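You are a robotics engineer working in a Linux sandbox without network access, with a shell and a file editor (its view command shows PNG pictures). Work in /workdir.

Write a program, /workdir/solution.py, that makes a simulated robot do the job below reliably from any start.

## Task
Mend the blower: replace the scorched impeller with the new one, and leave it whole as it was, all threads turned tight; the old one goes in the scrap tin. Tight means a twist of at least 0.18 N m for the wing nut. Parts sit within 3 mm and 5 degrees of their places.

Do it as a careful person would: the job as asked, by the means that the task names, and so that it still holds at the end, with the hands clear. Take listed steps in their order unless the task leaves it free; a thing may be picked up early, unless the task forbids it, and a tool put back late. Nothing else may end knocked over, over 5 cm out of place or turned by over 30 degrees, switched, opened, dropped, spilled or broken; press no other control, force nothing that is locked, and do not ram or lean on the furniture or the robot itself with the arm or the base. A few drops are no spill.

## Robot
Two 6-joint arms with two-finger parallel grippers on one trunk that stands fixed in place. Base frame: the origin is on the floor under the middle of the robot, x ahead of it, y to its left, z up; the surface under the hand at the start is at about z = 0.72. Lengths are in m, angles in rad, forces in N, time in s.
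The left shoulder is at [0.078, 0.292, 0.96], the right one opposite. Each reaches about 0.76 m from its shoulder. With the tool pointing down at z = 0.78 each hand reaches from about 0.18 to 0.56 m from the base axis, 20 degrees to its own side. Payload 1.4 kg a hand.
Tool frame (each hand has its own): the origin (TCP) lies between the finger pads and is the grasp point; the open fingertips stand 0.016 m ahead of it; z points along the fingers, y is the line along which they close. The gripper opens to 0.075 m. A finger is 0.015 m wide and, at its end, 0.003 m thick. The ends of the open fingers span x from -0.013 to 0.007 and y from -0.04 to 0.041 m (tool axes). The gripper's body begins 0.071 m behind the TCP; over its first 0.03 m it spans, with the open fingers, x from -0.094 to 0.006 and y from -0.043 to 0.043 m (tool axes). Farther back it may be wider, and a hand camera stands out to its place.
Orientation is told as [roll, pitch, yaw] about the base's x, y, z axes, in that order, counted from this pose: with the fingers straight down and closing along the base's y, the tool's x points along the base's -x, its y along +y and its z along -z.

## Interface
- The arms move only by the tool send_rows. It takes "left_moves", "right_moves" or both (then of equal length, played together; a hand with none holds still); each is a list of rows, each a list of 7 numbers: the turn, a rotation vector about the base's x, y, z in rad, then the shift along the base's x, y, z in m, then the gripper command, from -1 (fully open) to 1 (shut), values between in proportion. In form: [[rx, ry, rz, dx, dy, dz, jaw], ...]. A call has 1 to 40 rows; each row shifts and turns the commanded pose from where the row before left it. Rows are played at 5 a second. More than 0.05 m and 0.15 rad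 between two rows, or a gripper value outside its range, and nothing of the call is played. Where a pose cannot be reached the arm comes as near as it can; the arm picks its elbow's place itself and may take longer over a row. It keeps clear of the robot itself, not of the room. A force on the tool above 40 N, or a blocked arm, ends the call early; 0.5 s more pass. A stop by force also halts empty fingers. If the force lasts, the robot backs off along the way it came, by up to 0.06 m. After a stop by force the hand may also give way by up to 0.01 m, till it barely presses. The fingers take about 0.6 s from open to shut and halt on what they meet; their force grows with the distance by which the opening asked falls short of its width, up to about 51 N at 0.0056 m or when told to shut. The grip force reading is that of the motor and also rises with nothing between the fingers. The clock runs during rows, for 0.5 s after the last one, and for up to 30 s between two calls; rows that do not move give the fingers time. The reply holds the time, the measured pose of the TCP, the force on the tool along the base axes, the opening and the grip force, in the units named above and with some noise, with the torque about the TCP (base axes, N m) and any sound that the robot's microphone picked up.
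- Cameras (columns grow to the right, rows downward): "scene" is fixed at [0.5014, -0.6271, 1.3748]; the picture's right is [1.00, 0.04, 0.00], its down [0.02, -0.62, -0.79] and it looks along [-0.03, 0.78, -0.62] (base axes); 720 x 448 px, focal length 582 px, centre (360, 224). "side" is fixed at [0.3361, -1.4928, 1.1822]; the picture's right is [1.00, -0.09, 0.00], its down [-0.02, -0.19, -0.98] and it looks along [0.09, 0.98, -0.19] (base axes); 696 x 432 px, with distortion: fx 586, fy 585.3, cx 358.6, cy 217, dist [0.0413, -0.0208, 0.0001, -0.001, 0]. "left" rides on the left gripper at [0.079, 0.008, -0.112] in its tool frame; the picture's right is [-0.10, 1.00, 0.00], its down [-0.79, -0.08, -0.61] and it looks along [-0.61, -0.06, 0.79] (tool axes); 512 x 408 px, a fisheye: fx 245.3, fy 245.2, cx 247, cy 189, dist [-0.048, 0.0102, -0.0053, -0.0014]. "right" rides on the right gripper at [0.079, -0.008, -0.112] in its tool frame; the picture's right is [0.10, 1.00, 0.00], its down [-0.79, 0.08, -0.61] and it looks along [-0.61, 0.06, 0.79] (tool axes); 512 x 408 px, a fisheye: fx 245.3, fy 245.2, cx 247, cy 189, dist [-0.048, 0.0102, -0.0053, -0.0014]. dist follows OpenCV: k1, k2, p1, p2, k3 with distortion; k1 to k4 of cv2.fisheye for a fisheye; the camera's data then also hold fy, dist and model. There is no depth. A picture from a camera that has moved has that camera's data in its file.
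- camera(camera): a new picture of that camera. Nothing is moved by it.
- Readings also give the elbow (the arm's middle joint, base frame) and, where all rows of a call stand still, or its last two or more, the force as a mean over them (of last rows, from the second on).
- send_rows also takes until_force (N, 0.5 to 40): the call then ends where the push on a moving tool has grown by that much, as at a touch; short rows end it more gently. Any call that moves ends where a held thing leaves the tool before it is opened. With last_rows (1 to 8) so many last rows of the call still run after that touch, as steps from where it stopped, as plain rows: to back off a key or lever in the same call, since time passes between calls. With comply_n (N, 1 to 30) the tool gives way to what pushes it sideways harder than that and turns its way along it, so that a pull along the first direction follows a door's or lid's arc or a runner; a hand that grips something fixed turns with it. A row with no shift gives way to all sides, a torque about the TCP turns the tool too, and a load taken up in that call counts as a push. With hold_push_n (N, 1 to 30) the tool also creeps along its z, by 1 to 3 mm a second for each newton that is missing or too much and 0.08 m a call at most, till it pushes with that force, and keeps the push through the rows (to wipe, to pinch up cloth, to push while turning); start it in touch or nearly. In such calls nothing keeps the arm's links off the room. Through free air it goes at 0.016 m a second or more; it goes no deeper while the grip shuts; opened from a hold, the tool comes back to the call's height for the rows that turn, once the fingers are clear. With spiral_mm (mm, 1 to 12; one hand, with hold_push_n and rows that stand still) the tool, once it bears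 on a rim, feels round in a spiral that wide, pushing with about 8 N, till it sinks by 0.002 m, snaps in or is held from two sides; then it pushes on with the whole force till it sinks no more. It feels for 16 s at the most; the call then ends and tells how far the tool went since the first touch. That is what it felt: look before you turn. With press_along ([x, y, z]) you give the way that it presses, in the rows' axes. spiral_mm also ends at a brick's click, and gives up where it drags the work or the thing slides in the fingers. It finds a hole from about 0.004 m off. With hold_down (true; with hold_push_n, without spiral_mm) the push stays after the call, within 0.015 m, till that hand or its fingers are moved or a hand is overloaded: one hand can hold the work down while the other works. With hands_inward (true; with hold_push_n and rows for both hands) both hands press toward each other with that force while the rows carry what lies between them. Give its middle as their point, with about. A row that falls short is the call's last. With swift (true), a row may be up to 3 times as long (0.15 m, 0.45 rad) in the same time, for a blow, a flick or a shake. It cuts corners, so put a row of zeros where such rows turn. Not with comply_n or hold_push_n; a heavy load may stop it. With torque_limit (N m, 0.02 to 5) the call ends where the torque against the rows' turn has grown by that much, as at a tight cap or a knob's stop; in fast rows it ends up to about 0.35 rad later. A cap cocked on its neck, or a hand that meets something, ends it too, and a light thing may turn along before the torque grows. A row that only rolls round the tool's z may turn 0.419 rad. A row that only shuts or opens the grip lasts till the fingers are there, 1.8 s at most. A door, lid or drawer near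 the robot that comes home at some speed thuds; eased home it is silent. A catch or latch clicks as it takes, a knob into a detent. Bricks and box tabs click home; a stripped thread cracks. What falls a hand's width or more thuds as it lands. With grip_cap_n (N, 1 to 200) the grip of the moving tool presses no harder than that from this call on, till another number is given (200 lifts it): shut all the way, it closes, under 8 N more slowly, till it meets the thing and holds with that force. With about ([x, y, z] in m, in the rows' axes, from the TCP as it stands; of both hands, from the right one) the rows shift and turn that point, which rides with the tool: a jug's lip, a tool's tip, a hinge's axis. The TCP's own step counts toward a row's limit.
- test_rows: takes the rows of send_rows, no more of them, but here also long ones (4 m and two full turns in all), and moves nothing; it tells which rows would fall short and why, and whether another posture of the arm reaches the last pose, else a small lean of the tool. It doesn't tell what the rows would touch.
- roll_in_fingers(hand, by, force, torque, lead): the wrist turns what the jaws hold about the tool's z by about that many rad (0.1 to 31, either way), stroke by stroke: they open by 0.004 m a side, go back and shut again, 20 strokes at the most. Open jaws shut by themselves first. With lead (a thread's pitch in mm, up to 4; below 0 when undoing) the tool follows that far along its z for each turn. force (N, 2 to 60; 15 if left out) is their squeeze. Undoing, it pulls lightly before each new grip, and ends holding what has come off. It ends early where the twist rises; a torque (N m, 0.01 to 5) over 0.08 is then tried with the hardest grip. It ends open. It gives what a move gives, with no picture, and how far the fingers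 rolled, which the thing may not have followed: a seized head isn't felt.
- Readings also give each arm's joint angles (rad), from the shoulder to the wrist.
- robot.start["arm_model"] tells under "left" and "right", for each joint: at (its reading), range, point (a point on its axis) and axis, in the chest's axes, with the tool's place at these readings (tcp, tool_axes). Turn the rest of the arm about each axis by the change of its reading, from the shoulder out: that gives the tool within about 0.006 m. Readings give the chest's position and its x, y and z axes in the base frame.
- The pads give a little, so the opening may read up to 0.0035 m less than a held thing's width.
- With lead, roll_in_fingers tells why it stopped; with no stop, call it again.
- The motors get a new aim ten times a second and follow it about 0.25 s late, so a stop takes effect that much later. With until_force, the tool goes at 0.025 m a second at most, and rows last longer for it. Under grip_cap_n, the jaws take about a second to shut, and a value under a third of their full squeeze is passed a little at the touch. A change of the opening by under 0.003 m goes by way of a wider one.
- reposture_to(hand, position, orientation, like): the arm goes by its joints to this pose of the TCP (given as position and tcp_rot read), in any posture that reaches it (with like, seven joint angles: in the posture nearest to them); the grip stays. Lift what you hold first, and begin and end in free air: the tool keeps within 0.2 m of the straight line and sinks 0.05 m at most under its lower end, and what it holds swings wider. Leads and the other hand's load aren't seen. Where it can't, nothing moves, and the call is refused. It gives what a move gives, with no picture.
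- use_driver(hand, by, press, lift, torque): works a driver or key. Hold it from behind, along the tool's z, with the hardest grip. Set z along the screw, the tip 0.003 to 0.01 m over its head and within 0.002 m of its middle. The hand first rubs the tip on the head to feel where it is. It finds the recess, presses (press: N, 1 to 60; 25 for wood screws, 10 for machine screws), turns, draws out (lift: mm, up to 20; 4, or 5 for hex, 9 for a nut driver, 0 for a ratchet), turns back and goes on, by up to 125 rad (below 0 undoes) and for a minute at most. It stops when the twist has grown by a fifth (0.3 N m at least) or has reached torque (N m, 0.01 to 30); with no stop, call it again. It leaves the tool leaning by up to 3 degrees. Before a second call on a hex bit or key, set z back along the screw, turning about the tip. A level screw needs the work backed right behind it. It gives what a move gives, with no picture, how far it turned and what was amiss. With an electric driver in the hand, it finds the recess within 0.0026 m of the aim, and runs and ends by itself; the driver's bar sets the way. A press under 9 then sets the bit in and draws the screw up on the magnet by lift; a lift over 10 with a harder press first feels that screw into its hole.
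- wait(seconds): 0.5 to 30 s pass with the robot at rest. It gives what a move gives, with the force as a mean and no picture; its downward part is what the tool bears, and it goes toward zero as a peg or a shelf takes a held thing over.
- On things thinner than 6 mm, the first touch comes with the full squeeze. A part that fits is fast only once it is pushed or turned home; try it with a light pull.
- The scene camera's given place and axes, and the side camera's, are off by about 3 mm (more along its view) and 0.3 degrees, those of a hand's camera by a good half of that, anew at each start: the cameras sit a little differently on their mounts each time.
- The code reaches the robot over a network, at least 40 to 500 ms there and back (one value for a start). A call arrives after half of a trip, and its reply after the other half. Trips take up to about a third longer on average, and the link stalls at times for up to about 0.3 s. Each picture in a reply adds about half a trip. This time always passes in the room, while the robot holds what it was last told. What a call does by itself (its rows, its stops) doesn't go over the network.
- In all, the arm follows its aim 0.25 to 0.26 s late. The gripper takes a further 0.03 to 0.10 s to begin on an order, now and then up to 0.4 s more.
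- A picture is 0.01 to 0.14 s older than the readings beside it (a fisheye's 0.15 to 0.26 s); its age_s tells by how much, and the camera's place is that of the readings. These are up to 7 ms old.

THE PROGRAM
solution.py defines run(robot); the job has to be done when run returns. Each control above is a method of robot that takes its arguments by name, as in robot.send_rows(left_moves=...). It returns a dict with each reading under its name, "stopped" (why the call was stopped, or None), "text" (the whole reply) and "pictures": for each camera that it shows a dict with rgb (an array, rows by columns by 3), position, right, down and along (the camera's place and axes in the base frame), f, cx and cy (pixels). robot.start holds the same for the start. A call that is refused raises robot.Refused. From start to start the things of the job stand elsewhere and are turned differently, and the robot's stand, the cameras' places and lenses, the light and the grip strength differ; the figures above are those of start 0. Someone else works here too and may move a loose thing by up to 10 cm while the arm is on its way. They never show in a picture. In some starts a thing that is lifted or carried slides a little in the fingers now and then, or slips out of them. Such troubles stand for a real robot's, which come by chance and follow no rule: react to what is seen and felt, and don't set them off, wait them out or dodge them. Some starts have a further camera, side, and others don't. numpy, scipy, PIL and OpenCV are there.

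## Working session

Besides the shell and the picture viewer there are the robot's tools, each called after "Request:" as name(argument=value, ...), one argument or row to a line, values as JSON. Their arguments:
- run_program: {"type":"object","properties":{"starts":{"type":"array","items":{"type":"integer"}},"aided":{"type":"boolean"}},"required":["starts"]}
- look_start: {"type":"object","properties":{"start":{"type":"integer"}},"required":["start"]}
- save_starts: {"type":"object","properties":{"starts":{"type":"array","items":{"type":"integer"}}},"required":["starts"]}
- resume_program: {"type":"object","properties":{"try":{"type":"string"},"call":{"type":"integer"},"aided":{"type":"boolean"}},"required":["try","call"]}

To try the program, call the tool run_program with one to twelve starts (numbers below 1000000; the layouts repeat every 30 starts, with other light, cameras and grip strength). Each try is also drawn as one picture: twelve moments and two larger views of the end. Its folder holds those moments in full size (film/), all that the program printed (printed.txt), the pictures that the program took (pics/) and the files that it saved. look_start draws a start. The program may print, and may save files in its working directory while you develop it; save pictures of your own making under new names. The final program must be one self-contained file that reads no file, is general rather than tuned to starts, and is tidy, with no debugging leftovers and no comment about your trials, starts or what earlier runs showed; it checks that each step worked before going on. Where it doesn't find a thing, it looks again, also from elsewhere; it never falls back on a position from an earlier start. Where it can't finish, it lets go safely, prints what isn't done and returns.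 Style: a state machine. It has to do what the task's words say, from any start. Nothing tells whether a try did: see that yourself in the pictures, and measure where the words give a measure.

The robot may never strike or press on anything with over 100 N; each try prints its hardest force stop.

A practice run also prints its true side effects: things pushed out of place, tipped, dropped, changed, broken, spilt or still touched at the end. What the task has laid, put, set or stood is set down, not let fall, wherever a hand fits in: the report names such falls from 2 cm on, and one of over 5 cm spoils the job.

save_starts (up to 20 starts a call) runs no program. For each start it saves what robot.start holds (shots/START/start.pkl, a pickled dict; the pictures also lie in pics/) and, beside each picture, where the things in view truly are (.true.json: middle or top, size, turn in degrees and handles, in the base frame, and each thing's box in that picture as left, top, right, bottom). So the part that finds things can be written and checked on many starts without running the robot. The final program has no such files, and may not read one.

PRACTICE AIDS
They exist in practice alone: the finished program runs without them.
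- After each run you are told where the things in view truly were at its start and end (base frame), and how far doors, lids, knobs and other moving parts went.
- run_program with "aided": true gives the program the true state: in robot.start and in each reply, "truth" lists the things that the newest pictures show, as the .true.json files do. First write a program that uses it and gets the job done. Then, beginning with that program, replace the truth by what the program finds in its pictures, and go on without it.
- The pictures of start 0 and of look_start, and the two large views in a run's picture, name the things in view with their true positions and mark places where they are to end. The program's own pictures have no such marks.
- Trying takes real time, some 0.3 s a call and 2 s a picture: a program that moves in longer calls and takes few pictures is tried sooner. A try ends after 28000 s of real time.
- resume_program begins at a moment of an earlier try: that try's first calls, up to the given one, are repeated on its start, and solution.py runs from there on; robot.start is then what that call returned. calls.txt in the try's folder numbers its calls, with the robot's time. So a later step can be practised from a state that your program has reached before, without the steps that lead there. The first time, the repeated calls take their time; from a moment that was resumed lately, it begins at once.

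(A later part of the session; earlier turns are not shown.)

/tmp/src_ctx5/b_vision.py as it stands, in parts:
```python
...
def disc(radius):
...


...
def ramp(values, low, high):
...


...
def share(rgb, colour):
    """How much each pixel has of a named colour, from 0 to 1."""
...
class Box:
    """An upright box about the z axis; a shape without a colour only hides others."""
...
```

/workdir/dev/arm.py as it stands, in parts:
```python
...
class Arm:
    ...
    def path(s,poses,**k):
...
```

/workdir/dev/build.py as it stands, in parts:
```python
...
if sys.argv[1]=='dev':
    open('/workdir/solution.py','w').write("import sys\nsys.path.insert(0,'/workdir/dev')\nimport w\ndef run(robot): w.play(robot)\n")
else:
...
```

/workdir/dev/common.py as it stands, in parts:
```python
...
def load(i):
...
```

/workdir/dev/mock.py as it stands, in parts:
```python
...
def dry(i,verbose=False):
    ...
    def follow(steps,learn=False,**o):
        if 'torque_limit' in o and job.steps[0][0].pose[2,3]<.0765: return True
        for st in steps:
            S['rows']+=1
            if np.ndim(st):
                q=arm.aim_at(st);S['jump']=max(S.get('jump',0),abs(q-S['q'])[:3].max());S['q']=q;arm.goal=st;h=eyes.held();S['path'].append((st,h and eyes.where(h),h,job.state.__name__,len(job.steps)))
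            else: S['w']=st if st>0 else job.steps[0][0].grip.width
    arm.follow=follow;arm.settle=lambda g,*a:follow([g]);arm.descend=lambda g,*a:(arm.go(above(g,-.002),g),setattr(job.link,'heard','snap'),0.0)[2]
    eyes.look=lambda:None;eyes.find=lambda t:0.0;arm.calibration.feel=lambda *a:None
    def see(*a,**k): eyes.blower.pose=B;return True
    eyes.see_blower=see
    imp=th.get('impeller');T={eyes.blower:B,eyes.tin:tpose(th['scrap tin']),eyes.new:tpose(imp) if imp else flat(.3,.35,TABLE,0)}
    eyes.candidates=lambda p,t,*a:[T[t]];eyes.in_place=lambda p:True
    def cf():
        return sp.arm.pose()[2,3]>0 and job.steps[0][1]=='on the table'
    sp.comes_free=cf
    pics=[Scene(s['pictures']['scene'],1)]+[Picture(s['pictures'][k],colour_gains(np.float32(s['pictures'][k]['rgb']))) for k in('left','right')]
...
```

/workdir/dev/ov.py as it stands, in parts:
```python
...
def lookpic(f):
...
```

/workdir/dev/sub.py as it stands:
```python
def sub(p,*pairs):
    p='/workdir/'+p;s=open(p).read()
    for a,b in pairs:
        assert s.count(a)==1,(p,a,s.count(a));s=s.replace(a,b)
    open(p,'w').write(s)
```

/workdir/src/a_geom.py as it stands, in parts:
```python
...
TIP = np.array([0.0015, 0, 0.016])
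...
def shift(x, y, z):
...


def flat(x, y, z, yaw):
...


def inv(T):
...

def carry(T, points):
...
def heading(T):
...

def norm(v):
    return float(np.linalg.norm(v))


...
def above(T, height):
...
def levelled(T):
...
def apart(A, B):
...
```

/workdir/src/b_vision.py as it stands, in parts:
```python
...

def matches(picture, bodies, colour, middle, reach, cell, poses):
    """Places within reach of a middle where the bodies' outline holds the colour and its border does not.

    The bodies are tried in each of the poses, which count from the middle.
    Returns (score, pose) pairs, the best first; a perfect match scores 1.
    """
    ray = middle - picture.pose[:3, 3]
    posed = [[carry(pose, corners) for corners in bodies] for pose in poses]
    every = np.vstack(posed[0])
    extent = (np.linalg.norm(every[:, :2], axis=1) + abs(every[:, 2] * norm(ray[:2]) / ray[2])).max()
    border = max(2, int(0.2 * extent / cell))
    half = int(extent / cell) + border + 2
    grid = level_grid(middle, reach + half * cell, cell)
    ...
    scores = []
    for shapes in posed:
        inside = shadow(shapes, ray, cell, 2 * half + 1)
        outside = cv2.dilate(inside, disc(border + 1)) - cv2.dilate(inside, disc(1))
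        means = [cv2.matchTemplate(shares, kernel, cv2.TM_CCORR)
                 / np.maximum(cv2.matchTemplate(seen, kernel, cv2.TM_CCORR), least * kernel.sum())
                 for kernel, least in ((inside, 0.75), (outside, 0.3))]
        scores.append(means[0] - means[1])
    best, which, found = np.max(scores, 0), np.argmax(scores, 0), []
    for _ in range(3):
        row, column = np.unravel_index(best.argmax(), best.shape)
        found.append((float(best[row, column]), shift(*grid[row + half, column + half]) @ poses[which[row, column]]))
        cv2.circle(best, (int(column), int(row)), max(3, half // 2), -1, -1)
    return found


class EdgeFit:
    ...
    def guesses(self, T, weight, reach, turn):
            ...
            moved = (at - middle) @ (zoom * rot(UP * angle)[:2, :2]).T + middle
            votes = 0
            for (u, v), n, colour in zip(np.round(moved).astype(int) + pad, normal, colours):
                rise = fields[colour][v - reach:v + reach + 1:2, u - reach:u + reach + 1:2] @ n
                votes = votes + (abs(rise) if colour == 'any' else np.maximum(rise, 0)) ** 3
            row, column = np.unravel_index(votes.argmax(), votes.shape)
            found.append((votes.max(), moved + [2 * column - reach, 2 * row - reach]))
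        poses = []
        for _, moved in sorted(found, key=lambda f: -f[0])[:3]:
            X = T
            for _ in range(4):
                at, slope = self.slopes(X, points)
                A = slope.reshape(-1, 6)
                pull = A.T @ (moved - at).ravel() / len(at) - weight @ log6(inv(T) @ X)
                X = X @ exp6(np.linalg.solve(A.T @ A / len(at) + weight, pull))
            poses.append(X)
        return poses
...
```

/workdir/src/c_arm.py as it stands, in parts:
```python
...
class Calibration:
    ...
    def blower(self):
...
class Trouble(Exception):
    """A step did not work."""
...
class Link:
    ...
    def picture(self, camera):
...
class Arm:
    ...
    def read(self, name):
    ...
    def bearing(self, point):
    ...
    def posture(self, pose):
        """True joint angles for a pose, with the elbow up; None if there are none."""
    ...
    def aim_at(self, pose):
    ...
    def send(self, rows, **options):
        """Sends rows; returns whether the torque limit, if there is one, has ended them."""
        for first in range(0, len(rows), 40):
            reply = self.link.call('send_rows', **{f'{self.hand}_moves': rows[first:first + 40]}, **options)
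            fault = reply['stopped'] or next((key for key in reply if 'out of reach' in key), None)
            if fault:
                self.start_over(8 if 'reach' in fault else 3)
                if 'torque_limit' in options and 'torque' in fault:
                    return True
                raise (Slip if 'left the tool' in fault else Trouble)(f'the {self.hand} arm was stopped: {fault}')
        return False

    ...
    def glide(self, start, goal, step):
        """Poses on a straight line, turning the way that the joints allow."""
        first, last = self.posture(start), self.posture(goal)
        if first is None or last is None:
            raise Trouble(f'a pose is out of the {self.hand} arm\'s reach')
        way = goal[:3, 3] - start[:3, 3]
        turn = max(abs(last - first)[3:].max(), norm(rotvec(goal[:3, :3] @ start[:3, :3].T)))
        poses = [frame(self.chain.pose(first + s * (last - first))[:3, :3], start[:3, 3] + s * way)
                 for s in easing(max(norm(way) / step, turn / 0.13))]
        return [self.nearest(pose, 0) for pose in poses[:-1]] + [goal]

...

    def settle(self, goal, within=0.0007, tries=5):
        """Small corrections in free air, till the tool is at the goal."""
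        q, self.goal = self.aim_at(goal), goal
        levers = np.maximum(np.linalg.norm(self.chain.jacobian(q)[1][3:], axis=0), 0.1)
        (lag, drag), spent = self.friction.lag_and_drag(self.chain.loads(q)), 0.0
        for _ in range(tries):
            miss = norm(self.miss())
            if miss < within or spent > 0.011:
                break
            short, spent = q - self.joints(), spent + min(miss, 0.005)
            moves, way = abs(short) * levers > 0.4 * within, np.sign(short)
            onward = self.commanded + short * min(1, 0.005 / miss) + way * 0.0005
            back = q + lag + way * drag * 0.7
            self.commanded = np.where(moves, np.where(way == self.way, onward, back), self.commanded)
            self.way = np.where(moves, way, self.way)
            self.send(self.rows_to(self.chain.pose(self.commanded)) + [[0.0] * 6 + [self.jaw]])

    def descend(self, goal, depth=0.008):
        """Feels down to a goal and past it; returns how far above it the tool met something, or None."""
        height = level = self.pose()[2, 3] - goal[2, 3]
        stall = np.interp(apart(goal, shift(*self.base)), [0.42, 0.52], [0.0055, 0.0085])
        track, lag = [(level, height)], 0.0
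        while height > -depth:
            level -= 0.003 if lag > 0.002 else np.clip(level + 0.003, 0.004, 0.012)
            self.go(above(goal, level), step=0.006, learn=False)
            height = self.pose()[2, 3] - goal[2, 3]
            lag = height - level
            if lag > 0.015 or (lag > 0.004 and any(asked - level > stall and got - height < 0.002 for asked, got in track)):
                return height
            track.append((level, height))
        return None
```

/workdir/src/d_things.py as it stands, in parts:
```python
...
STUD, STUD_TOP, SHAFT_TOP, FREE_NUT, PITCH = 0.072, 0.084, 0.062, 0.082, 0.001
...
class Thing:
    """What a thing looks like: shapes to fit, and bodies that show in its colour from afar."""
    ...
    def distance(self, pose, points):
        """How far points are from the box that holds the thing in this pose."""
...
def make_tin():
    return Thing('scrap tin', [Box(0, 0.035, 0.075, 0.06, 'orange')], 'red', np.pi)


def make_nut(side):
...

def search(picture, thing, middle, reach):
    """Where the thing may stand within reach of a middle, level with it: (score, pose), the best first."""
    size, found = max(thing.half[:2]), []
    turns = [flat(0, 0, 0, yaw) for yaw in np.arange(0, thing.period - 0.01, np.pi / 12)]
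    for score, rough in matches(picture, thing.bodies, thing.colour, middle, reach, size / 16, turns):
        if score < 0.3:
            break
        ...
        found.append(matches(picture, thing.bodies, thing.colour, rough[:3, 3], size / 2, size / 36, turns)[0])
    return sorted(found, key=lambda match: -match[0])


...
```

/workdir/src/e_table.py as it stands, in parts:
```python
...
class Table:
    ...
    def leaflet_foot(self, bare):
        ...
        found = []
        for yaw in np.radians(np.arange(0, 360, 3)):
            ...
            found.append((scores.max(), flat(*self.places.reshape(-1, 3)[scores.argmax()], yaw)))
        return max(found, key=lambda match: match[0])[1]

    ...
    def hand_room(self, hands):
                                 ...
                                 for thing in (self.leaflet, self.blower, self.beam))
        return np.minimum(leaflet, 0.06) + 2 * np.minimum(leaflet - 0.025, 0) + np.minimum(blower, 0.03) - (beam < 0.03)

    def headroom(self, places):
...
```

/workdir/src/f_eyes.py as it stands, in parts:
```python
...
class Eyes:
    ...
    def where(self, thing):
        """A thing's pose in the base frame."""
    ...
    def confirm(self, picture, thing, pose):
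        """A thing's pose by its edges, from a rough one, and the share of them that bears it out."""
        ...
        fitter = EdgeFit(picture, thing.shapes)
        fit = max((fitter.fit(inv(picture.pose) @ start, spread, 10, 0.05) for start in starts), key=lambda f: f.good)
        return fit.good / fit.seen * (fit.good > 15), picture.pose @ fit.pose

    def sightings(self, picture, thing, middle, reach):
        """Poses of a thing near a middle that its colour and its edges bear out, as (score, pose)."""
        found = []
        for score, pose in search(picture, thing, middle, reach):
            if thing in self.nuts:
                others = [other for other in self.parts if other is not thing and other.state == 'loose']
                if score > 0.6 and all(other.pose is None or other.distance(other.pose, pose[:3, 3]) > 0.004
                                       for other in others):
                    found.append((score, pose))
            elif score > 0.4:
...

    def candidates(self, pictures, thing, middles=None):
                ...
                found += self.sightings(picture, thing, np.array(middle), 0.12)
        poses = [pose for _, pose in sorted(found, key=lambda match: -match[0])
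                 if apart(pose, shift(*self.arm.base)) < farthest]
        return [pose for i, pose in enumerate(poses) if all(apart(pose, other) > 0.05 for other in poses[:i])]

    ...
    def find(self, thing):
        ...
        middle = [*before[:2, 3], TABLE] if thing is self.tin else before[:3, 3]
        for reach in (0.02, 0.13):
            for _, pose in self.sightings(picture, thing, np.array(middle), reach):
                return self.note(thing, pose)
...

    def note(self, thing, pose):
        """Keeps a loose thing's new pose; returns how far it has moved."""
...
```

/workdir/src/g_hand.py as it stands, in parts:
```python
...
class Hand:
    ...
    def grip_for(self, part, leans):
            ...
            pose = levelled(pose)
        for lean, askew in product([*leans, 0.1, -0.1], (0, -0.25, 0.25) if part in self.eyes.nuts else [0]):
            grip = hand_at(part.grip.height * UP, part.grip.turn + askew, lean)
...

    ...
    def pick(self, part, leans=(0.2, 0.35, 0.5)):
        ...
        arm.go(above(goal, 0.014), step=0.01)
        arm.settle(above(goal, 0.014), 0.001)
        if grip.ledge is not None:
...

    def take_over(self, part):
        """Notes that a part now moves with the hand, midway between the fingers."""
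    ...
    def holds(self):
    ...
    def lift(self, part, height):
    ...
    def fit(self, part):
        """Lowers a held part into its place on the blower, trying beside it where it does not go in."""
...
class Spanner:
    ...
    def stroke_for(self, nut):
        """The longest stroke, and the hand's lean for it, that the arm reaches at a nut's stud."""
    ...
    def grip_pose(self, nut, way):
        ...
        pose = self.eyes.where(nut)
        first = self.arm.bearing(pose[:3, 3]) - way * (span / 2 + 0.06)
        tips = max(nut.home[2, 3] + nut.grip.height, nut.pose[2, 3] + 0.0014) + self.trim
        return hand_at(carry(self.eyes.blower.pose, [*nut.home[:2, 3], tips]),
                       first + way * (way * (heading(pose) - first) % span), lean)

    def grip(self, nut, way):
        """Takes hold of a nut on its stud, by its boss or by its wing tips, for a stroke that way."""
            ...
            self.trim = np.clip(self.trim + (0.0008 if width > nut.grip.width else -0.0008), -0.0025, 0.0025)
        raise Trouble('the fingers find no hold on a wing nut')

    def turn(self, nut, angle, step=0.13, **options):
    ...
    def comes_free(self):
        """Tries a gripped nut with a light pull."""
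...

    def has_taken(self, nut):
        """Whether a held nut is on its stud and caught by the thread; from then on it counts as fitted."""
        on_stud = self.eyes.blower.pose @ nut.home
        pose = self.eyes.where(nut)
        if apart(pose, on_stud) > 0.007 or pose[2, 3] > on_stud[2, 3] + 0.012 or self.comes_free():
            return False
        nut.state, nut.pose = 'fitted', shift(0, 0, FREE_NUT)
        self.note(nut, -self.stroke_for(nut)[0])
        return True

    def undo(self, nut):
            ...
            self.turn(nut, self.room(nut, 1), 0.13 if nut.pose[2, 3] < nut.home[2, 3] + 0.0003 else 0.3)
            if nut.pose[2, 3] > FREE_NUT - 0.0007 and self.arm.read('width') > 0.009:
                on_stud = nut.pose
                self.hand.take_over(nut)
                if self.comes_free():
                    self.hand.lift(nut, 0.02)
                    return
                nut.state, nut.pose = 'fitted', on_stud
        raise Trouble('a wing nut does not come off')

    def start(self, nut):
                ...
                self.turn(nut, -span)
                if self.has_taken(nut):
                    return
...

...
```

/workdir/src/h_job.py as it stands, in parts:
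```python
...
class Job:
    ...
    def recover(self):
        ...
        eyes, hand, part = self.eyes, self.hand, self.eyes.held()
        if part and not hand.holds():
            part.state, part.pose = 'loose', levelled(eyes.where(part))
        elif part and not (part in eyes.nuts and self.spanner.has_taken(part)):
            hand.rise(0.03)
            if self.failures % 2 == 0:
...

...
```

```bash
cd /workdir/dev && cat > /tmp/e3.py <<'EOF'
import sys;sys.path.insert(0,'/workdir/dev')
from sub import sub
sub('src/d_things.py',
('''    return Thing('scrap tin', [Box(0, 0.035, 0.075, 0.06, 'orange')], 'red', np.pi)
''','''    rim, bowl = Box(0.031, 0.034, 0.075, 0.06, 'orange'), Box(0, 0.031, 0.069, 0.054, 'orange')
    return Thing('scrap tin', [rim, bowl], 'red', np.pi, [np.vstack([rim.corners, bowl.corners])])
'''),
('''def search(picture, thing, middle, reach):''','''def search(picture, thing, middle, reach, alone=False):'''),
('''middle, reach, size / 16, turns):
''','''middle, reach, size / 16, turns, alone):
'''))
sub('src/b_vision.py',
('''def matches(picture, bodies, colour, middle, reach, cell, poses):''','''def matches(picture, bodies, colour, middle, reach, cell, poses, alone=False):'''),
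('''    The bodies are tried in each of the poses, which count from the middle.
''','''    The bodies are tried in each of the poses, which count from the middle; `alone` asks for bare table all round.
'''),
('''    best, which, found = np.max(scores, 0), np.argmax(scores, 0), []
''','''    best, which, found = np.max(scores, 0), np.argmax(scores, 0), []
    if alone:
        ring = np.float32(disc(half) - np.pad(disc(half - border), border))
        best *= ramp(cv2.matchTemplate(np.float32(share(rgb, 'wood') * seen), ring / ring.sum(), cv2.TM_CCORR), 0.5, 0.9)
'''))
sub('src/f_eyes.py',
('''        fit = max((fitter.fit(inv(picture.pose) @ start, spread, 10, 0.05) for start in starts), key=lambda f: f.good)
        return fit.good / fit.seen * (fit.good > 15), picture.pose @ fit.pose
''','''        fits = [fitter.fit(inv(picture.pose) @ start, spread, 10, 0.05) for start in starts]
        return max(((fit.good / fit.seen * (fit.good > 15), picture.pose @ fit.pose) for fit in fits), key=first)
'''),
('''        for score, pose in search(picture, thing, middle, reach):
            if thing in self.nuts:
                others = [other for other in self.parts if other is not thing and other.state == 'loose']
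                if score > 0.6 and all(other.pose is None or other.distance(other.pose, pose[:3, 3]) > 0.004
                                       for other in others):
''','''        for score, pose in search(picture, thing, middle, reach, thing in self.nuts and reach > 0.03):
            if thing in self.nuts:
                others = [other for other in self.parts if other is not thing and other.state == 'loose']
                if score > 0.47 and all(other.distance(other.pose, pose[:3, 3]) > 0.004 for other in others):
'''),
('''        return sorted(found, key=lambda match: -match[0])
''','''        return sorted(found, key=first, reverse=True)
'''),
('''        poses = [pose for _, pose in sorted(found, key=lambda match: -match[0])
                 if apart''','''        poses = [pose for _, pose in sorted(found, key=first, reverse=True) if apart'''),
('''        for reach in (0.02, 0.13):
''','''        if thing not in self.nuts:
            borne, pose = self.confirm(picture, thing, before)
            if borne > 0.62:
                return self.note(thing, pose)
        for reach in (0.012 if thing in self.nuts else 0.02, 0.13):
'''))
sub('src/d_things.py',('''    return sorted(found, key=lambda match: -match[0])
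''','''    return sorted(found, key=first, reverse=True)
'''))
sub('src/e_table.py',('max(found, key=lambda match: match[0])','max(found, key=first)'),
('''        return np.minimum(leaflet, 0.06) + 2 * np.minimum(leaflet - 0.025, 0) + np.minimum(blower, 0.03) - (beam < 0.03)
''','''        room = np.minimum(leaflet, 0.06) + 2 * np.minimum(leaflet - 0.025, 0) + np.minimum(blower, 0.03)
        return np.where((beam < 0.03) | (leaflet <= 0), -1, room)
'''))
sub('src/b_vision.py',('sorted(found, key=lambda f: -f[0])[:3]','sorted(found, key=first, reverse=True)[:3]'))
sub('src/a_geom.py',('''def norm(v):''','''def first(pair):
    return pair[0]


def norm(v):'''))
s=open('/workdir/src/c_arm.py').read()
s=s.replace('for first in range(0, len(rows), 40):','for i in range(0, len(rows), 40):').replace('rows[first:first + 40]','rows[i:i + 40]')
s=s.replace('''        first, last = self.posture(start), self.posture(goal)
        if first is None or last is None:''','''        begin, end = self.posture(start), self.posture(goal)
        if begin is None or end is None:''').replace('abs(last - first)[3:]','abs(end - begin)[3:]').replace('first + s * (last - first)','begin + s * (end - begin)')
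open('/workdir/src/c_arm.py','w').write(s)
sub('src/c_arm.py',
('''    def settle(self, goal, within=0.0007, tries=5):
        """Small corrections in free air, till the tool is at the goal."""
        q, self.goal = self.aim_at(goal), goal
''','''    def stretch(self, pose):
        """How far the arm is stretched out, from 0 to 1; the more, the softer it is and the coarser its steps."""
        return ramp(apart(pose, shift(*self.base)), 0.4, 0.51)

    def settle(self, goal):
        """Small corrections in free air, till the tool is as near to the goal as friction allows."""
        q, self.goal, within = self.aim_at(goal), goal, 0.0013 + 0.0008 * self.stretch(goal)
'''),
('''        for _ in range(tries):
            miss = norm(self.miss())
            if miss < within or spent > 0.011:''','''        for _ in range(7):
            miss = norm(self.miss())
            if miss < within or spent > 0.016:'''),
('abs(short) * levers > 0.4 * within','abs(short) * levers > 0.3 * within'),
('''        stall = np.interp(apart(goal, shift(*self.base)), [0.42, 0.52], [0.0055, 0.0085])
        track, lag = [(level, height)], 0.0
''','''        track, lag, stall = [(level, height)], 0.0, 0.0055 + 0.003 * self.stretch(goal)
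'''))
sub('src/g_hand.py',
('arm.settle(above(goal, 0.014), 0.001)','arm.settle(above(goal, 0.014))'),
('''        first = self.arm.bearing(pose[:3, 3]) - way * (span / 2 + 0.06)
''','''        limit = self.arm.bearing(pose[:3, 3]) - way * (span / 2 + 0.06)
'''),
('''first + way * (way * (heading(pose) - first) % span), lean)''','''limit + way * (way * (heading(pose) - limit) % span), lean)'''),
('''        raise Trouble('the fingers find no hold on a wing nut')
''','''        if nut.pose[2, 3] > FREE_NUT - 0.0002:
            nut.state, nut.pose = 'loose', self.eyes.where(nut)
        raise Trouble('the fingers find no hold on a wing nut')
'''),
('''    def has_taken(self, nut):
        """Whether a held nut is on its stud and caught by the thread; from then on it counts as fitted."""
        on_stud = self.eyes.blower.pose @ nut.home
        pose = self.eyes.where(nut)
        if apart(pose, on_stud) > 0.007 or pose[2, 3] > on_stud[2, 3] + 0.012 or self.comes_free():
            return False
        nut.state, nut.pose = 'fitted', shift(0, 0, FREE_NUT)
        self.note(nut, -self.stroke_for(nut)[0])
        return True
''','''    def stays_on(self, nut):
        """Whether a nut that was in the hand stays on its stud; from then on it counts as fitted."""
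        pose = inv(self.eyes.blower.pose) @ self.eyes.where(nut)
        if apart(pose, nut.home) > 0.007 or pose[2, 3] > FREE_NUT + 0.012 or (self.hand.holds() and self.comes_free()):
            return False
        nut.state, nut.pose = 'fitted', flat(*nut.home[:2, 3], FREE_NUT - PITCH / 2 * self.hand.holds(), heading(pose))
        return True
'''),
('''            if nut.pose[2, 3] > FREE_NUT - 0.0007 and self.arm.read('width') > 0.009:
                on_stud = nut.pose
                self.hand.take_over(nut)
                if self.comes_free():
                    self.hand.lift(nut, 0.02)
                    return
                nut.state, nut.pose = 'fitted', on_stud
''','''            if nut.pose[2, 3] > FREE_NUT - 0.0007 and abs(self.arm.read('width') - nut.grip.width) < 0.003:
                self.hand.take_over(nut)
                if not self.stays_on(nut):
                    self.hand.lift(nut, 0.02)
                    return
'''),
('if self.has_taken(nut):','if self.stays_on(nut):'))
sub('src/h_job.py',
('''        if part and not hand.holds():
            part.state, part.pose = 'loose', levelled(eyes.where(part))
        elif part and not (part in eyes.nuts and self.spanner.has_taken(part)):
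''','''        if part in eyes.nuts and self.spanner.stays_on(part):
            part = None
        if part and not hand.holds():
            part.state, part.pose = 'loose', levelled(eyes.where(part))
        elif part:
'''))
sub('dev/mock.py',("eyes.look=lambda:None;","eyes.look=lambda:None;hand.holds=lambda:True;"))
EOF
python /tmp/e3.py && python mock.py 0 11 21; cat > t21.py <<'EOF'
from ov import *
R=pickle.load(open('/tmp/nutlooks.pkl','rb'));nut=make_nut(1);TP=[];FP=[]
for f,T,P in R[::2]:
    p,L=lookpic(f);mid=np.array([*T[:2,3],P[2,3]])
    if carry(L['tool'],TIP)[2]<.75: continue
    others=[x[2] for x in L['parts'] if x[0]=='wing nut' and x[1]=='loose']
    for dx,dy in((0.05,0.03),(.1,-.1)):
      r=search(p,nut,mid+[dx,dy,0],.13,True)
      if dx<.1: TP.append(max([s for s,X in r if apart(X,T)<.012] or [0]))
      FP+=[(round(s,2),f[12:]) for s,X in r if min(apart(X,o) for o in others)>.03]
print(len(TP),np.sort(TP)[:8].round(2),sorted(FP)[::-1][:8])
EOF
python t21.py
```

```text
0 3231 0.22 [(51, 'take', 3), (42, 'deli', 7), (41, 'take', 5), (101, 'deli', 4)] [(32, 49), (43, 32), (35, -6), (27, 63)] 
11 3438 0.49 [(128, 'take', 5), (93, 'deli', 6), (82, 'take', 1), (150, 'deli', 4)] [(38, 19), (41, 40), (42, -3), (35, 0)] 
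21 3089 0.48 [(19, 'take', 3), (4, 'deli', 7), (38, 'take', 10), (105, 'deli', 1)] [(42, 22), (33, 42), (50, 15), (31, 56)] 
61 [0.63 0.65 0.65 0.65 0.66 0.66 0.66 0.67] [(0.52, 'start31/looks/318.pkl'), (0.51, 'start24/looks/661.pkl'), (0.49, 'start34/looks/644.pkl'), (0.49, 'start22/looks/355.pkl'), (0.49, 'start15/looks/606.pkl'), (0.48, 'start13/looks/1035.pkl'), (0.47, 'start32/looks/577.pkl'), (0.47, 'start28/looks/537.pkl')]
```

```bash
cd /workdir/dev && python - <<'EOF'
from sub import sub
sub('src/f_eyes.py',
('''        found = []
        for score, pose in search(picture, thing, middle, reach, thing in self.nuts and reach > 0.03):
''','''        found, alone = [], thing in self.nuts and reach > 0.03
        for score, pose in search(picture, thing, middle, reach, alone):
'''),
('''                if score > 0.47 and all(other.distance(other.pose, pose[:3, 3]) > 0.004 for other in others):
''','''                if score > 0.42 + 0.12 * alone and all(other.distance(other.pose, pose[:3, 3]) > 0.004 for other in others):
'''))
sub('src/g_hand.py',('[*leans, 0.1, -0.1]','[*leans, 0.1, -0.1, 0.7, -0.35, 0.9]'))
EOF
python mock.py 6
```

```text
6 2936 0.35 [(150, 'deli', 6), (117, 'deli', 6), (73, 'take', 1), (183, 'deli', 1)] [(45, 37), (38, -7), (38, 22), (36, 16)] 
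```

Request:
run_program(
  starts=[42,43,44,45,46,47,48,49,50,51,52,53],
  aided=true,
)

```text
start 42: the program ran to its end; ended at 1468 s after 739 calls; force stops 0; side effects: none; picture: runs/023_start42/film.png
truly, at the start (base frame, m): blower body middle [0.385, 0.111, 0.762], turned -36.0 degrees; blue fan cover middle [0.374, 0.096, 0.799], turned -36.0 degrees; finger guard middle [0.374, 0.096, 0.804], turned -36.0 degrees; impeller middle [0.331, 0.303, 0.747], turned 119.0 degrees; wing nut middle [0.316, 0.139, 0.805], turned -36.0 degrees; wing nut middle [0.432, 0.053, 0.805], turned -36.0 degrees; scorched impeller middle [0.374, 0.096, 0.787], turned -36.0 degrees; scrap tin top [0.716, 0.037, 0.724], turned -28.0 degrees; spares board middle [0.313, 0.361, 0.724], turned -49.0 degrees; leaflet middle [0.575, 0.453, 0.853], turned -45.0 degrees
truly, at the end (base frame, m): blower body middle [0.385, 0.111, 0.762], turned -36.0 degrees; blue fan cover middle [0.374, 0.096, 0.799], turned -37.0 degrees; finger guard middle [0.375, 0.096, 0.804], turned -37.0 degrees; impeller middle [0.374, 0.096, 0.787], turned 98.0 degrees; wing nut middle [0.316, 0.139, 0.805], turned 6.0 degrees; wing nut middle [0.432, 0.053, 0.805], turned 10.0 degrees; scorched impeller middle [0.708, 0.045, 0.743], turned -110.0 degrees; scrap tin top [0.717, 0.037, 0.724], turned -28.0 degrees; spares board middle [0.313, 0.361, 0.724], turned -49.0 degrees; leaflet middle [0.575, 0.453, 0.853], turned -45.0 degrees; take-away box right side middle [0.276, 0.137, 0.611], turned to 0.0 degrees (shut 90.0, open 0.0)
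truly, parts that move: take-away box right side turns from 90 (shut) to 0 (open) degrees: 0 at the start, 0 to 0 on the way, 0 at the end

start 43: the program ran to its end; ended at 1597 s after 959 calls; force stops 0; side effects: none; picture: runs/023_start43/film.png
truly, at the start (base frame, m): blower body middle [0.411, 0.036, 0.762], turned -31.0 degrees; blue fan cover middle [0.401, 0.019, 0.799], turned -31.0 degrees; finger guard middle [0.401, 0.019, 0.804], turned -31.0 degrees; impeller middle [0.326, 0.35, 0.745], turned 131.0 degrees; wing nut middle [0.34, 0.057, 0.805], turned -31.0 degrees; wing nut middle [0.463, -0.018, 0.805], turned -31.0 degrees; scorched impeller middle [0.401, 0.019, 0.787], turned -31.0 degrees; scrap tin top [0.684, -0.048, 0.724], turned -63.0 degrees; spares board middle [0.266, 0.296, 0.724], turned -21.0 degrees; take-away box right side middle [0.276, 0.066, 0.611], turned to 0.0 degrees (shut 90.0, open 0.0); take-away box right back ear middle [0.357, -0.015, 0.611], turned to 0.0 degrees (shut 90.0, open 0.0); leaflet middle [0.681, 0.232, 0.853], turned -46.0 degrees; scrap tin middle [0.684, -0.048, 0.737], turned -63.0 degrees
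truly, at the end (base frame, m): blower body middle [0.411, 0.036, 0.762], turned -31.0 degrees; blue fan cover middle [0.4, 0.02, 0.799], turned -31.0 degrees; finger guard middle [0.4, 0.02, 0.804], turned -31.0 degrees; impeller middle [0.401, 0.02, 0.787], turned 104.0 degrees; wing nut middle [0.339, 0.057, 0.805], turned 2.0 degrees; wing nut middle [0.462, -0.017, 0.805], turned -49.0 degrees; scorched impeller middle [0.675, -0.042, 0.743], turned -118.0 degrees; scrap tin top [0.686, -0.049, 0.724], turned -63.0 degrees; spares board middle [0.266, 0.296, 0.724], turned -21.0 degrees
truly, parts that move: take-away box right side turns from 90 (shut) to 0 (open) degrees: 0 at the start, 0 to 0 on the way, 0 at the end; take-away box right back ear turns from 90 (shut) to 0 (open) degrees: 0 at the start, 0 to 0 on the way, 0 at the end

start 44: the program ran to its end; ended at 1290 s after 762 calls; force stops 0; side effects: none; picture: runs/023_start44/film.png
truly, at the start (base frame, m): blower body middle [0.433, 0.122, 0.762], turned -18.0 degrees; blue fan cover middle [0.427, 0.104, 0.799], turned -18.0 degrees; finger guard middle [0.427, 0.104, 0.804], turned -18.0 degrees; impeller middle [0.227, 0.393, 0.747], turned 0.0 degrees; wing nut middle [0.359, 0.127, 0.805], turned -18.0 degrees; wing nut middle [0.496, 0.081, 0.805], turned -18.0 degrees; scorched impeller middle [0.427, 0.104, 0.787], turned -18.0 degrees; scrap tin top [0.64, -0.023, 0.724], turned -66.0 degrees; spares board middle [0.247, 0.335, 0.724], turned -55.0 degrees; leaflet middle [0.652, 0.287, 0.853], turned -51.0 degrees; take-away box middle [0.331, 0.192, 0.611], turned -135.0 degrees; take-away box front wall middle [0.249, 0.274, 0.611], turned to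 -0.0 degrees (shut 90.0, open 0.0); take-away box inner wall middle [0.207, 0.316, 0.611], turned to -0.0 degrees (shut 90.0, open 0.0); take-away box back wall middle [0.413, 0.11, 0.611], turned to -0.0 degrees (shut 90.0, open 0.0); take-away box right side middle [0.241, 0.101, 0.611], turned to 0.0 degrees (shut 90.0, open 0.0); take-away box right front ear middle [0.159, 0.183, 0.611], turned to -0.0 degrees (shut 90.0, open 0.0)
truly, at the end (base frame, m): blower body middle [0.433, 0.122, 0.762], turned -19.0 degrees; blue fan cover middle [0.426, 0.104, 0.799], turned -19.0 degrees; finger guard middle [0.426, 0.105, 0.804], turned -19.0 degrees; impeller middle [0.427, 0.104, 0.787], turned -109.0 degrees; wing nut middle [0.359, 0.127, 0.805], turned 8.0 degrees; wing nut middle [0.495, 0.081, 0.805], turned 13.0 degrees; scorched impeller middle [0.629, -0.013, 0.743], turned -118.0 degrees; scrap tin top [0.64, -0.023, 0.724], turned -66.0 degrees; spares board middle [0.248, 0.335, 0.724], turned -55.0 degrees; take-away box front wall middle [0.249, 0.274, 0.611], turned to -0.0 degrees (shut 90.0, open 0.0); take-away box inner wall middle [0.207, 0.316, 0.611], turned to -0.0 degrees (shut 90.0, open 0.0); take-away box middle [0.331, 0.192, 0.611], turned -135.0 degrees; leaflet middle [0.652, 0.287, 0.853], turned -51.0 degrees; take-away box right front ear middle [0.159, 0.183, 0.611], turned to -0.0 degrees (shut 90.0, open 0.0); take-away box right side middle [0.241, 0.101, 0.611], turned to 0.0 degrees (shut 90.0, open 0.0)
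truly, parts that move: take-away box front wall turns from 90 (shut) to 0 (open) degrees: -0 at the start, -0 to -0 on the way, -0 at the end; take-away box inner wall turns from 90 (shut) to 0 (open) degrees: -0 at the start, -0 to -0 on the way, -0 at the end; take-away box back wall turns from 90 (shut) to 0 (open) degrees: -0 at the start, -0 to -0 on the way, -0 at the end; take-away box right side turns from 90 (shut) to 0 (open) degrees: 0 at the start, 0 to 0 on the way, 0 at the end; take-away box right front ear turns from 90 (shut) to 0 (open) degrees: -0 at the start, -0 to -0 on the way, -0 at the end; take-away box right back ear turns from 90 (shut) to 0 (open) degrees: 0 at the start, 0 to 0 on the way, 0 at the end; take-away box lid turns from 90 (shut) to 0 (open) degrees: 0 at the start, 0 to 0 on the way, 0 at the end; take-away box right lid wing turns from 90 (shut) to 0 (open) degrees: 0 at the start, 0 to 0 on the way, 0 at the end

start 45: the program ran to its end; ended at 1456 s after 814 calls; force stops 0; side effects: none; picture: runs/023_start45/film.png
truly, at the start (base frame, m): blower body middle [0.402, 0.07, 0.762], turned -18.0 degrees; blue fan cover middle [0.396, 0.052, 0.799], turned -18.0 degrees; finger guard middle [0.396, 0.052, 0.804], turned -18.0 degrees; impeller middle [0.327, 0.375, 0.744], turned 44.0 degrees; wing nut middle [0.328, 0.075, 0.805], turned -18.0 degrees; wing nut middle [0.465, 0.029, 0.805], turned -18.0 degrees; scorched impeller middle [0.396, 0.052, 0.787], turned -18.0 degrees; scrap tin top [0.696, -0.048, 0.724], turned -81.0 degrees; spares board middle [0.282, 0.291, 0.724], turned -60.0 degrees
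truly, at the end (base frame, m): blower body middle [0.403, 0.07, 0.762], turned -20.0 degrees; blue fan cover middle [0.396, 0.052, 0.799], turned -20.0 degrees; finger guard middle [0.397, 0.052, 0.804], turned -20.0 degrees; impeller middle [0.396, 0.052, 0.787], turned 25.0 degrees; wing nut middle [0.328, 0.076, 0.805], turned -23.0 degrees; wing nut middle [0.464, 0.028, 0.805], turned -113.0 degrees; scorched impeller middle [0.696, -0.045, 0.743], turned -119.0 degrees; scrap tin top [0.699, -0.05, 0.724], turned -81.0 degrees; spares board middle [0.282, 0.291, 0.724], turned -60.0 degrees

start 46: the program ran to its end; ended at 1672 s after 931 calls; force stops 0; side effects: none; picture: runs/023_start46/film.png
truly, at the start (base frame, m): blower body middle [0.426, 0.039, 0.762], turned -41.0 degrees; blue fan cover middle [0.414, 0.024, 0.799], turned -41.0 degrees; finger guard middle [0.414, 0.024, 0.804], turned -41.0 degrees; impeller middle [0.354, 0.346, 0.745], turned 50.0 degrees; wing nut middle [0.359, 0.071, 0.805], turned -41.0 degrees; wing nut middle [0.468, -0.023, 0.805], turned -41.0 degrees; scorched impeller middle [0.414, 0.024, 0.787], turned -41.0 degrees; scrap tin top [0.666, -0.044, 0.724], turned -45.0 degrees; spares board middle [0.337, 0.265, 0.724], turned -33.0 degrees; take-away box right side middle [0.276, 0.066, 0.611], turned to 0.0 degrees (shut 90.0, open 0.0); scrap tin middle [0.666, -0.044, 0.737], turned -45.0 degrees; leaflet middle [0.692, 0.194, 0.853], turned -49.0 degrees
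truly, at the end (base frame, m): blower body middle [0.426, 0.038, 0.762], turned -41.0 degrees; blue fan cover middle [0.414, 0.023, 0.799], turned -41.0 degrees; finger guard middle [0.414, 0.023, 0.804], turned -41.0 degrees; impeller middle [0.414, 0.023, 0.787], turned 4.0 degrees; wing nut middle [0.36, 0.071, 0.805], turned 8.0 degrees; wing nut middle [0.468, -0.024, 0.805], turned -47.0 degrees; scorched impeller middle [0.664, -0.04, 0.743], turned -118.0 degrees; scrap tin top [0.666, -0.044, 0.724], turned -45.0 degrees; spares board middle [0.337, 0.265, 0.724], turned -33.0 degrees
truly, parts that move: take-away box right side turns from 90 (shut) to 0 (open) degrees: 0 at the start, 0 to 0 on the way, 0 at the end

start 47: the program ran to its end; ended at 1428 s after 954 calls; force stops 0; side effects: none; picture: runs/023_start47/film.png
truly, at the start (base frame, m): blower body middle [0.408, 0.011, 0.762], turned -60.0 degrees; blue fan cover middle [0.391, 0.001, 0.799], turned -60.0 degrees; finger guard middle [0.391, 0.001, 0.804], turned -60.0 degrees; impeller middle [0.354, 0.285, 0.747], turned -55.0 degrees; wing nut middle [0.356, 0.064, 0.805], turned -60.0 degrees; wing nut middle [0.427, -0.061, 0.805], turned -60.0 degrees; scorched impeller middle [0.391, 0.001, 0.787], turned -60.0 degrees; scrap tin top [0.674, -0.05, 0.724], turned -49.0 degrees; spares board middle [0.311, 0.288, 0.724], turned -65.0 degrees; scrap tin middle [0.674, -0.05, 0.737], turned -49.0 degrees
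truly, at the end (base frame, m): blower body middle [0.408, 0.01, 0.762], turned -61.0 degrees; blue fan cover middle [0.391, 0.001, 0.799], turned -61.0 degrees; finger guard middle [0.391, 0.001, 0.804], turned -61.0 degrees; impeller middle [0.391, 0.0, 0.787], turned -105.0 degrees; wing nut middle [0.356, 0.063, 0.805], turned 3.0 degrees; wing nut middle [0.426, -0.062, 0.805], turned -8.0 degrees; scorched impeller middle [0.67, -0.041, 0.743], turned -120.0 degrees; scrap tin top [0.675, -0.05, 0.724], turned -49.0 degrees; spares board middle [0.311, 0.288, 0.724], turned -65.0 degrees

start 48: the program ran to its end; ended at 1347 s after 813 calls; force stops 0; side effects: none; picture: runs/023_start48/film.png
truly, at the start (base frame, m): blower body middle [0.404, 0.026, 0.762], turned -41.0 degrees; blue fan cover middle [0.391, 0.011, 0.799], turned -41.0 degrees; finger guard middle [0.391, 0.011, 0.804], turned -41.0 degrees; impeller middle [0.334, 0.275, 0.747], turned 104.0 degrees; wing nut middle [0.337, 0.059, 0.805], turned -41.0 degrees; wing nut middle [0.446, -0.036, 0.805], turned -41.0 degrees; scorched impeller middle [0.391, 0.011, 0.787], turned -41.0 degrees; scrap tin top [0.704, -0.047, 0.724], turned -48.0 degrees; spares board middle [0.288, 0.288, 0.724], turned -25.0 degrees; leaflet middle [0.6, 0.34, 0.853], turned -43.0 degrees
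truly, at the end (base frame, m): blower body middle [0.403, 0.025, 0.762], turned -41.0 degrees; blue fan cover middle [0.391, 0.012, 0.799], turned -41.0 degrees; finger guard middle [0.39, 0.011, 0.804], turned -41.0 degrees; impeller middle [0.391, 0.011, 0.787], turned 49.0 degrees; wing nut middle [0.336, 0.058, 0.805], turned -2.0 degrees; wing nut middle [0.445, -0.036, 0.805], turned -130.0 degrees; scorched impeller middle [0.699, -0.041, 0.743], turned -118.0 degrees; scrap tin top [0.706, -0.047, 0.724], turned -48.0 degrees; spares board middle [0.288, 0.288, 0.724], turned -25.0 degrees; leaflet middle [0.6, 0.34, 0.853], turned -43.0 degrees

start 49: the program ran to its end; ended at 1597 s after 976 calls; force stops 0; side effects: none; picture: runs/023_start49/film.png
truly, at the start (base frame, m): blower body middle [0.489, 0.137, 0.762], turned -22.0 degrees; blue fan cover middle [0.482, 0.119, 0.799], turned -22.0 degrees; finger guard middle [0.482, 0.119, 0.804], turned -22.0 degrees; impeller middle [0.379, 0.343, 0.747], turned 40.0 degrees; wing nut middle [0.415, 0.146, 0.805], turned -22.0 degrees; wing nut middle [0.548, 0.092, 0.805], turned -22.0 degrees; scorched impeller middle [0.482, 0.119, 0.787], turned -22.0 degrees; scrap tin top [0.71, -0.023, 0.724], turned -54.0 degrees; spares board middle [0.343, 0.338, 0.724], turned -56.0 degrees; take-away box right front ear middle [0.23, 0.183, 0.611], turned to -0.0 degrees (shut 90.0, open 0.0); take-away box right side middle [0.311, 0.101, 0.611], turned to 0.0 degrees (shut 90.0, open 0.0); leaflet middle [0.642, 0.342, 0.853], turned -52.0 degrees; take-away box right back ear middle [0.393, 0.02, 0.611], turned to 0.0 degrees (shut 90.0, open 0.0); take-away box right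 lid wing middle [0.481, -0.054, 0.611], turned to 0.0 degrees (shut 90.0, open 0.0); serving board middle [0.198, 0.375, 0.615], turned -45.0 degrees
truly, at the end (base frame, m): blower body middle [0.489, 0.136, 0.762], turned -23.0 degrees; blue fan cover middle [0.483, 0.119, 0.799], turned -23.0 degrees; finger guard middle [0.483, 0.119, 0.804], turned -22.0 degrees; impeller middle [0.482, 0.119, 0.787], turned 22.0 degrees; wing nut middle [0.416, 0.146, 0.805], turned 21.0 degrees; wing nut middle [0.549, 0.091, 0.805], turned -29.0 degrees; scorched impeller middle [0.697, -0.013, 0.743], turned -116.0 degrees; scrap tin top [0.71, -0.023, 0.724], turned -54.0 degrees; spares board middle [0.343, 0.338, 0.724], turned -56.0 degrees; serving board middle [0.198, 0.375, 0.615], turned -45.0 degrees; take-away box right front ear middle [0.23, 0.183, 0.611], turned to -0.0 degrees (shut 90.0, open 0.0); leaflet middle [0.642, 0.342, 0.853], turned -52.0 degrees; take-away box right side middle [0.311, 0.101, 0.611], turned to 0.0 degrees (shut 90.0, open 0.0)
truly, parts that move: take-away box right front ear turns from 90 (shut) to 0 (open) degrees: -0 at the start, -0 to -0 on the way, -0 at the end; take-away box right side turns from 90 (shut) to 0 (open) degrees: 0 at the start, 0 to 0 on the way, 0 at the end; take-away box right back ear turns from 90 (shut) to 0 (open) degrees: 0 at the start, 0 to 0 on the way, 0 at the end; take-away box right lid wing turns from 90 (shut) to 0 (open) degrees: 0 at the start, 0 to 0 on the way, 0 at the end

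start 50: the program ran to its end; ended at 1333 s after 755 calls; force stops 0; side effects: none; picture: runs/023_start50/film.png
truly, at the start (base frame, m): blower body middle [0.429, 0.111, 0.762], turned -49.0 degrees; blue fan cover middle [0.415, 0.099, 0.799], turned -49.0 degrees; finger guard middle [0.415, 0.099, 0.804], turned -49.0 degrees; impeller middle [0.309, 0.372, 0.747], turned 50.0 degrees; wing nut middle [0.367, 0.153, 0.805], turned -49.0 degrees; wing nut middle [0.463, 0.045, 0.805], turned -49.0 degrees; scorched impeller middle [0.415, 0.099, 0.787], turned -49.0 degrees; scrap tin top [0.668, -0.04, 0.724], turned -42.0 degrees; spares board middle [0.268, 0.331, 0.724], turned -52.0 degrees
truly, at the end (base frame, m): blower body middle [0.429, 0.111, 0.762], turned -49.0 degrees; blue fan cover middle [0.414, 0.098, 0.799], turned -49.0 degrees; finger guard middle [0.415, 0.098, 0.804], turned -49.0 degrees; impeller middle [0.414, 0.098, 0.787], turned -4.0 degrees; wing nut middle [0.367, 0.152, 0.805], turned 16.0 degrees; wing nut middle [0.462, 0.044, 0.805], turned 2.0 degrees; scorched impeller middle [0.664, -0.034, 0.743], turned -118.0 degrees; scrap tin top [0.67, -0.041, 0.724], turned -42.0 degrees; spares board middle [0.268, 0.331, 0.724], turned -52.0 degrees

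start 51: the program ran to its end; ended at 1543 s after 872 calls; force stops 0; side effects: none; picture: runs/023_start51/film.png
truly, at the start (base frame, m): blower body middle [0.395, 0.035, 0.762], turned -19.0 degrees; blue fan cover middle [0.389, 0.017, 0.799], turned -19.0 degrees; finger guard middle [0.389, 0.017, 0.804], turned -19.0 degrees; impeller middle [0.299, 0.218, 0.747], turned -64.0 degrees; wing nut middle [0.321, 0.04, 0.805], turned -19.0 degrees; wing nut middle [0.457, -0.006, 0.805], turned -19.0 degrees; scorched impeller middle [0.389, 0.017, 0.787], turned -19.0 degrees; scrap tin top [0.714, -0.021, 0.724], turned -17.0 degrees; spares board middle [0.297, 0.284, 0.724], turned -36.0 degrees; take-away box right side middle [0.276, 0.066, 0.611], turned to 0.0 degrees (shut 90.0, open 0.0); leaflet middle [0.547, 0.375, 0.853], turned -53.0 degrees
truly, at the end (base frame, m): blower body middle [0.395, 0.035, 0.762], turned -19.0 degrees; blue fan cover middle [0.388, 0.017, 0.799], turned -19.0 degrees; finger guard middle [0.389, 0.017, 0.804], turned -20.0 degrees; impeller middle [0.388, 0.017, 0.787], turned -64.0 degrees; wing nut middle [0.32, 0.04, 0.805], turned -110.0 degrees; wing nut middle [0.456, -0.007, 0.805], turned 1.0 degrees; scorched impeller middle [0.703, -0.011, 0.743], turned -72.0 degrees; scrap tin top [0.717, -0.023, 0.724], turned -17.0 degrees; spares board middle [0.297, 0.284, 0.724], turned -36.0 degrees; leaflet middle [0.547, 0.375, 0.853], turned -53.0 degrees
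truly, parts that move: take-away box right side turns from 90 (shut) to 0 (open) degrees: 0 at the start, 0 to 0 on the way, 0 at the end

start 52: the program ran to its end; ended at 921 s after 576 calls; force stops 0; side effects: none; picture: runs/023_start52/film.png
truly, at the start (base frame, m): blower body middle [0.41, 0.148, 0.762], turned -34.0 degrees; blue fan cover middle [0.4, 0.133, 0.799], turned -34.0 degrees; finger guard middle [0.4, 0.133, 0.804], turned -34.0 degrees; impeller middle [0.265, 0.424, 0.747], turned -102.0 degrees; wing nut middle [0.34, 0.172, 0.805], turned -34.0 degrees; wing nut middle [0.46, 0.093, 0.805], turned -34.0 degrees; scorched impeller middle [0.4, 0.133, 0.787], turned -34.0 degrees; scrap tin top [0.678, 0.027, 0.724], turned -49.0 degrees; spares board middle [0.293, 0.357, 0.724], turned -35.0 degrees; take-away box right back ear middle [0.357, 0.056, 0.611], turned to 0.0 degrees (shut 90.0, open 0.0); leaflet middle [0.632, 0.342, 0.853], turned -42.0 degrees; take-away box right side middle [0.276, 0.137, 0.611], turned to 0.0 degrees (shut 90.0, open 0.0); take-away box right front ear middle [0.195, 0.218, 0.611], turned to -0.0 degrees (shut 90.0, open 0.0)
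truly, at the end (base frame, m): blower body middle [0.41, 0.149, 0.762], turned -33.0 degrees; blue fan cover middle [0.4, 0.133, 0.799], turned -33.0 degrees; finger guard middle [0.4, 0.133, 0.804], turned -33.0 degrees; impeller middle [0.265, 0.424, 0.747], turned -102.0 degrees; wing nut middle [0.34, 0.172, 0.805], turned -33.0 degrees; wing nut middle [0.46, 0.094, 0.805], turned 62.0 degrees; scorched impeller middle [0.4, 0.133, 0.787], turned -33.0 degrees; scrap tin top [0.678, 0.027, 0.724], turned -49.0 degrees; take-away box right back ear middle [0.357, 0.056, 0.611], turned to 0.0 degrees (shut 90.0, open 0.0); scrap tin middle [0.678, 0.027, 0.737], turned -49.0 degrees; take-away box right side middle [0.276, 0.137, 0.611], turned to 0.0 degrees (shut 90.0, open 0.0); leaflet middle [0.632, 0.342, 0.853], turned -42.0 degrees; spares board middle [0.293, 0.357, 0.724], turned -35.0 degrees; take-away box right front ear middle [0.195, 0.218, 0.611], turned to -0.0 degrees (shut 90.0, open 0.0)
truly, parts that move: take-away box right back ear turns from 90 (shut) to 0 (open) degrees: 0 at the start, 0 to 0 on the way, 0 at the end; take-away box right side turns from 90 (shut) to 0 (open) degrees: 0 at the start, 0 to 0 on the way, 0 at the end; take-away box right front ear turns from 90 (shut) to 0 (open) degrees: -0 at the start, -0 to -0 on the way, -0 at the end

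start 53: the program ran to its end; ended at 1350 s after 740 calls; force stops 0; side effects: none; picture: runs/023_start53/film.png
truly, at the start (base frame, m): blower body middle [0.435, 0.094, 0.762], turned -78.0 degrees; blue fan cover middle [0.416, 0.09, 0.799], turned -78.0 degrees; finger guard middle [0.416, 0.09, 0.804], turned -78.0 degrees; impeller middle [0.326, 0.387, 0.739], turned -148.0 degrees; wing nut middle [0.402, 0.161, 0.805], turned -78.0 degrees; wing nut middle [0.431, 0.02, 0.805], turned -78.0 degrees; scorched impeller middle [0.416, 0.09, 0.787], turned -78.0 degrees; scrap tin top [0.687, -0.066, 0.724], turned -38.0 degrees; spares board middle [0.243, 0.279, 0.724], turned -59.0 degrees; leaflet middle [0.631, 0.254, 0.853], turned -45.0 degrees
truly, at the end (base frame, m): blower body middle [0.435, 0.094, 0.762], turned -79.0 degrees; blue fan cover middle [0.415, 0.09, 0.799], turned -79.0 degrees; finger guard middle [0.416, 0.09, 0.804], turned -79.0 degrees; impeller middle [0.416, 0.09, 0.787], turned 146.0 degrees; wing nut middle [0.402, 0.161, 0.805], turned -117.0 degrees; wing nut middle [0.43, 0.02, 0.805], turned 6.0 degrees; scorched impeller middle [0.677, -0.056, 0.743], turned -164.0 degrees; scrap tin top [0.689, -0.067, 0.724], turned -39.0 degrees; spares board middle [0.243, 0.279, 0.724], turned -59.0 degrees; leaflet middle [0.631, 0.254, 0.853], turned -45.0 degrees
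```

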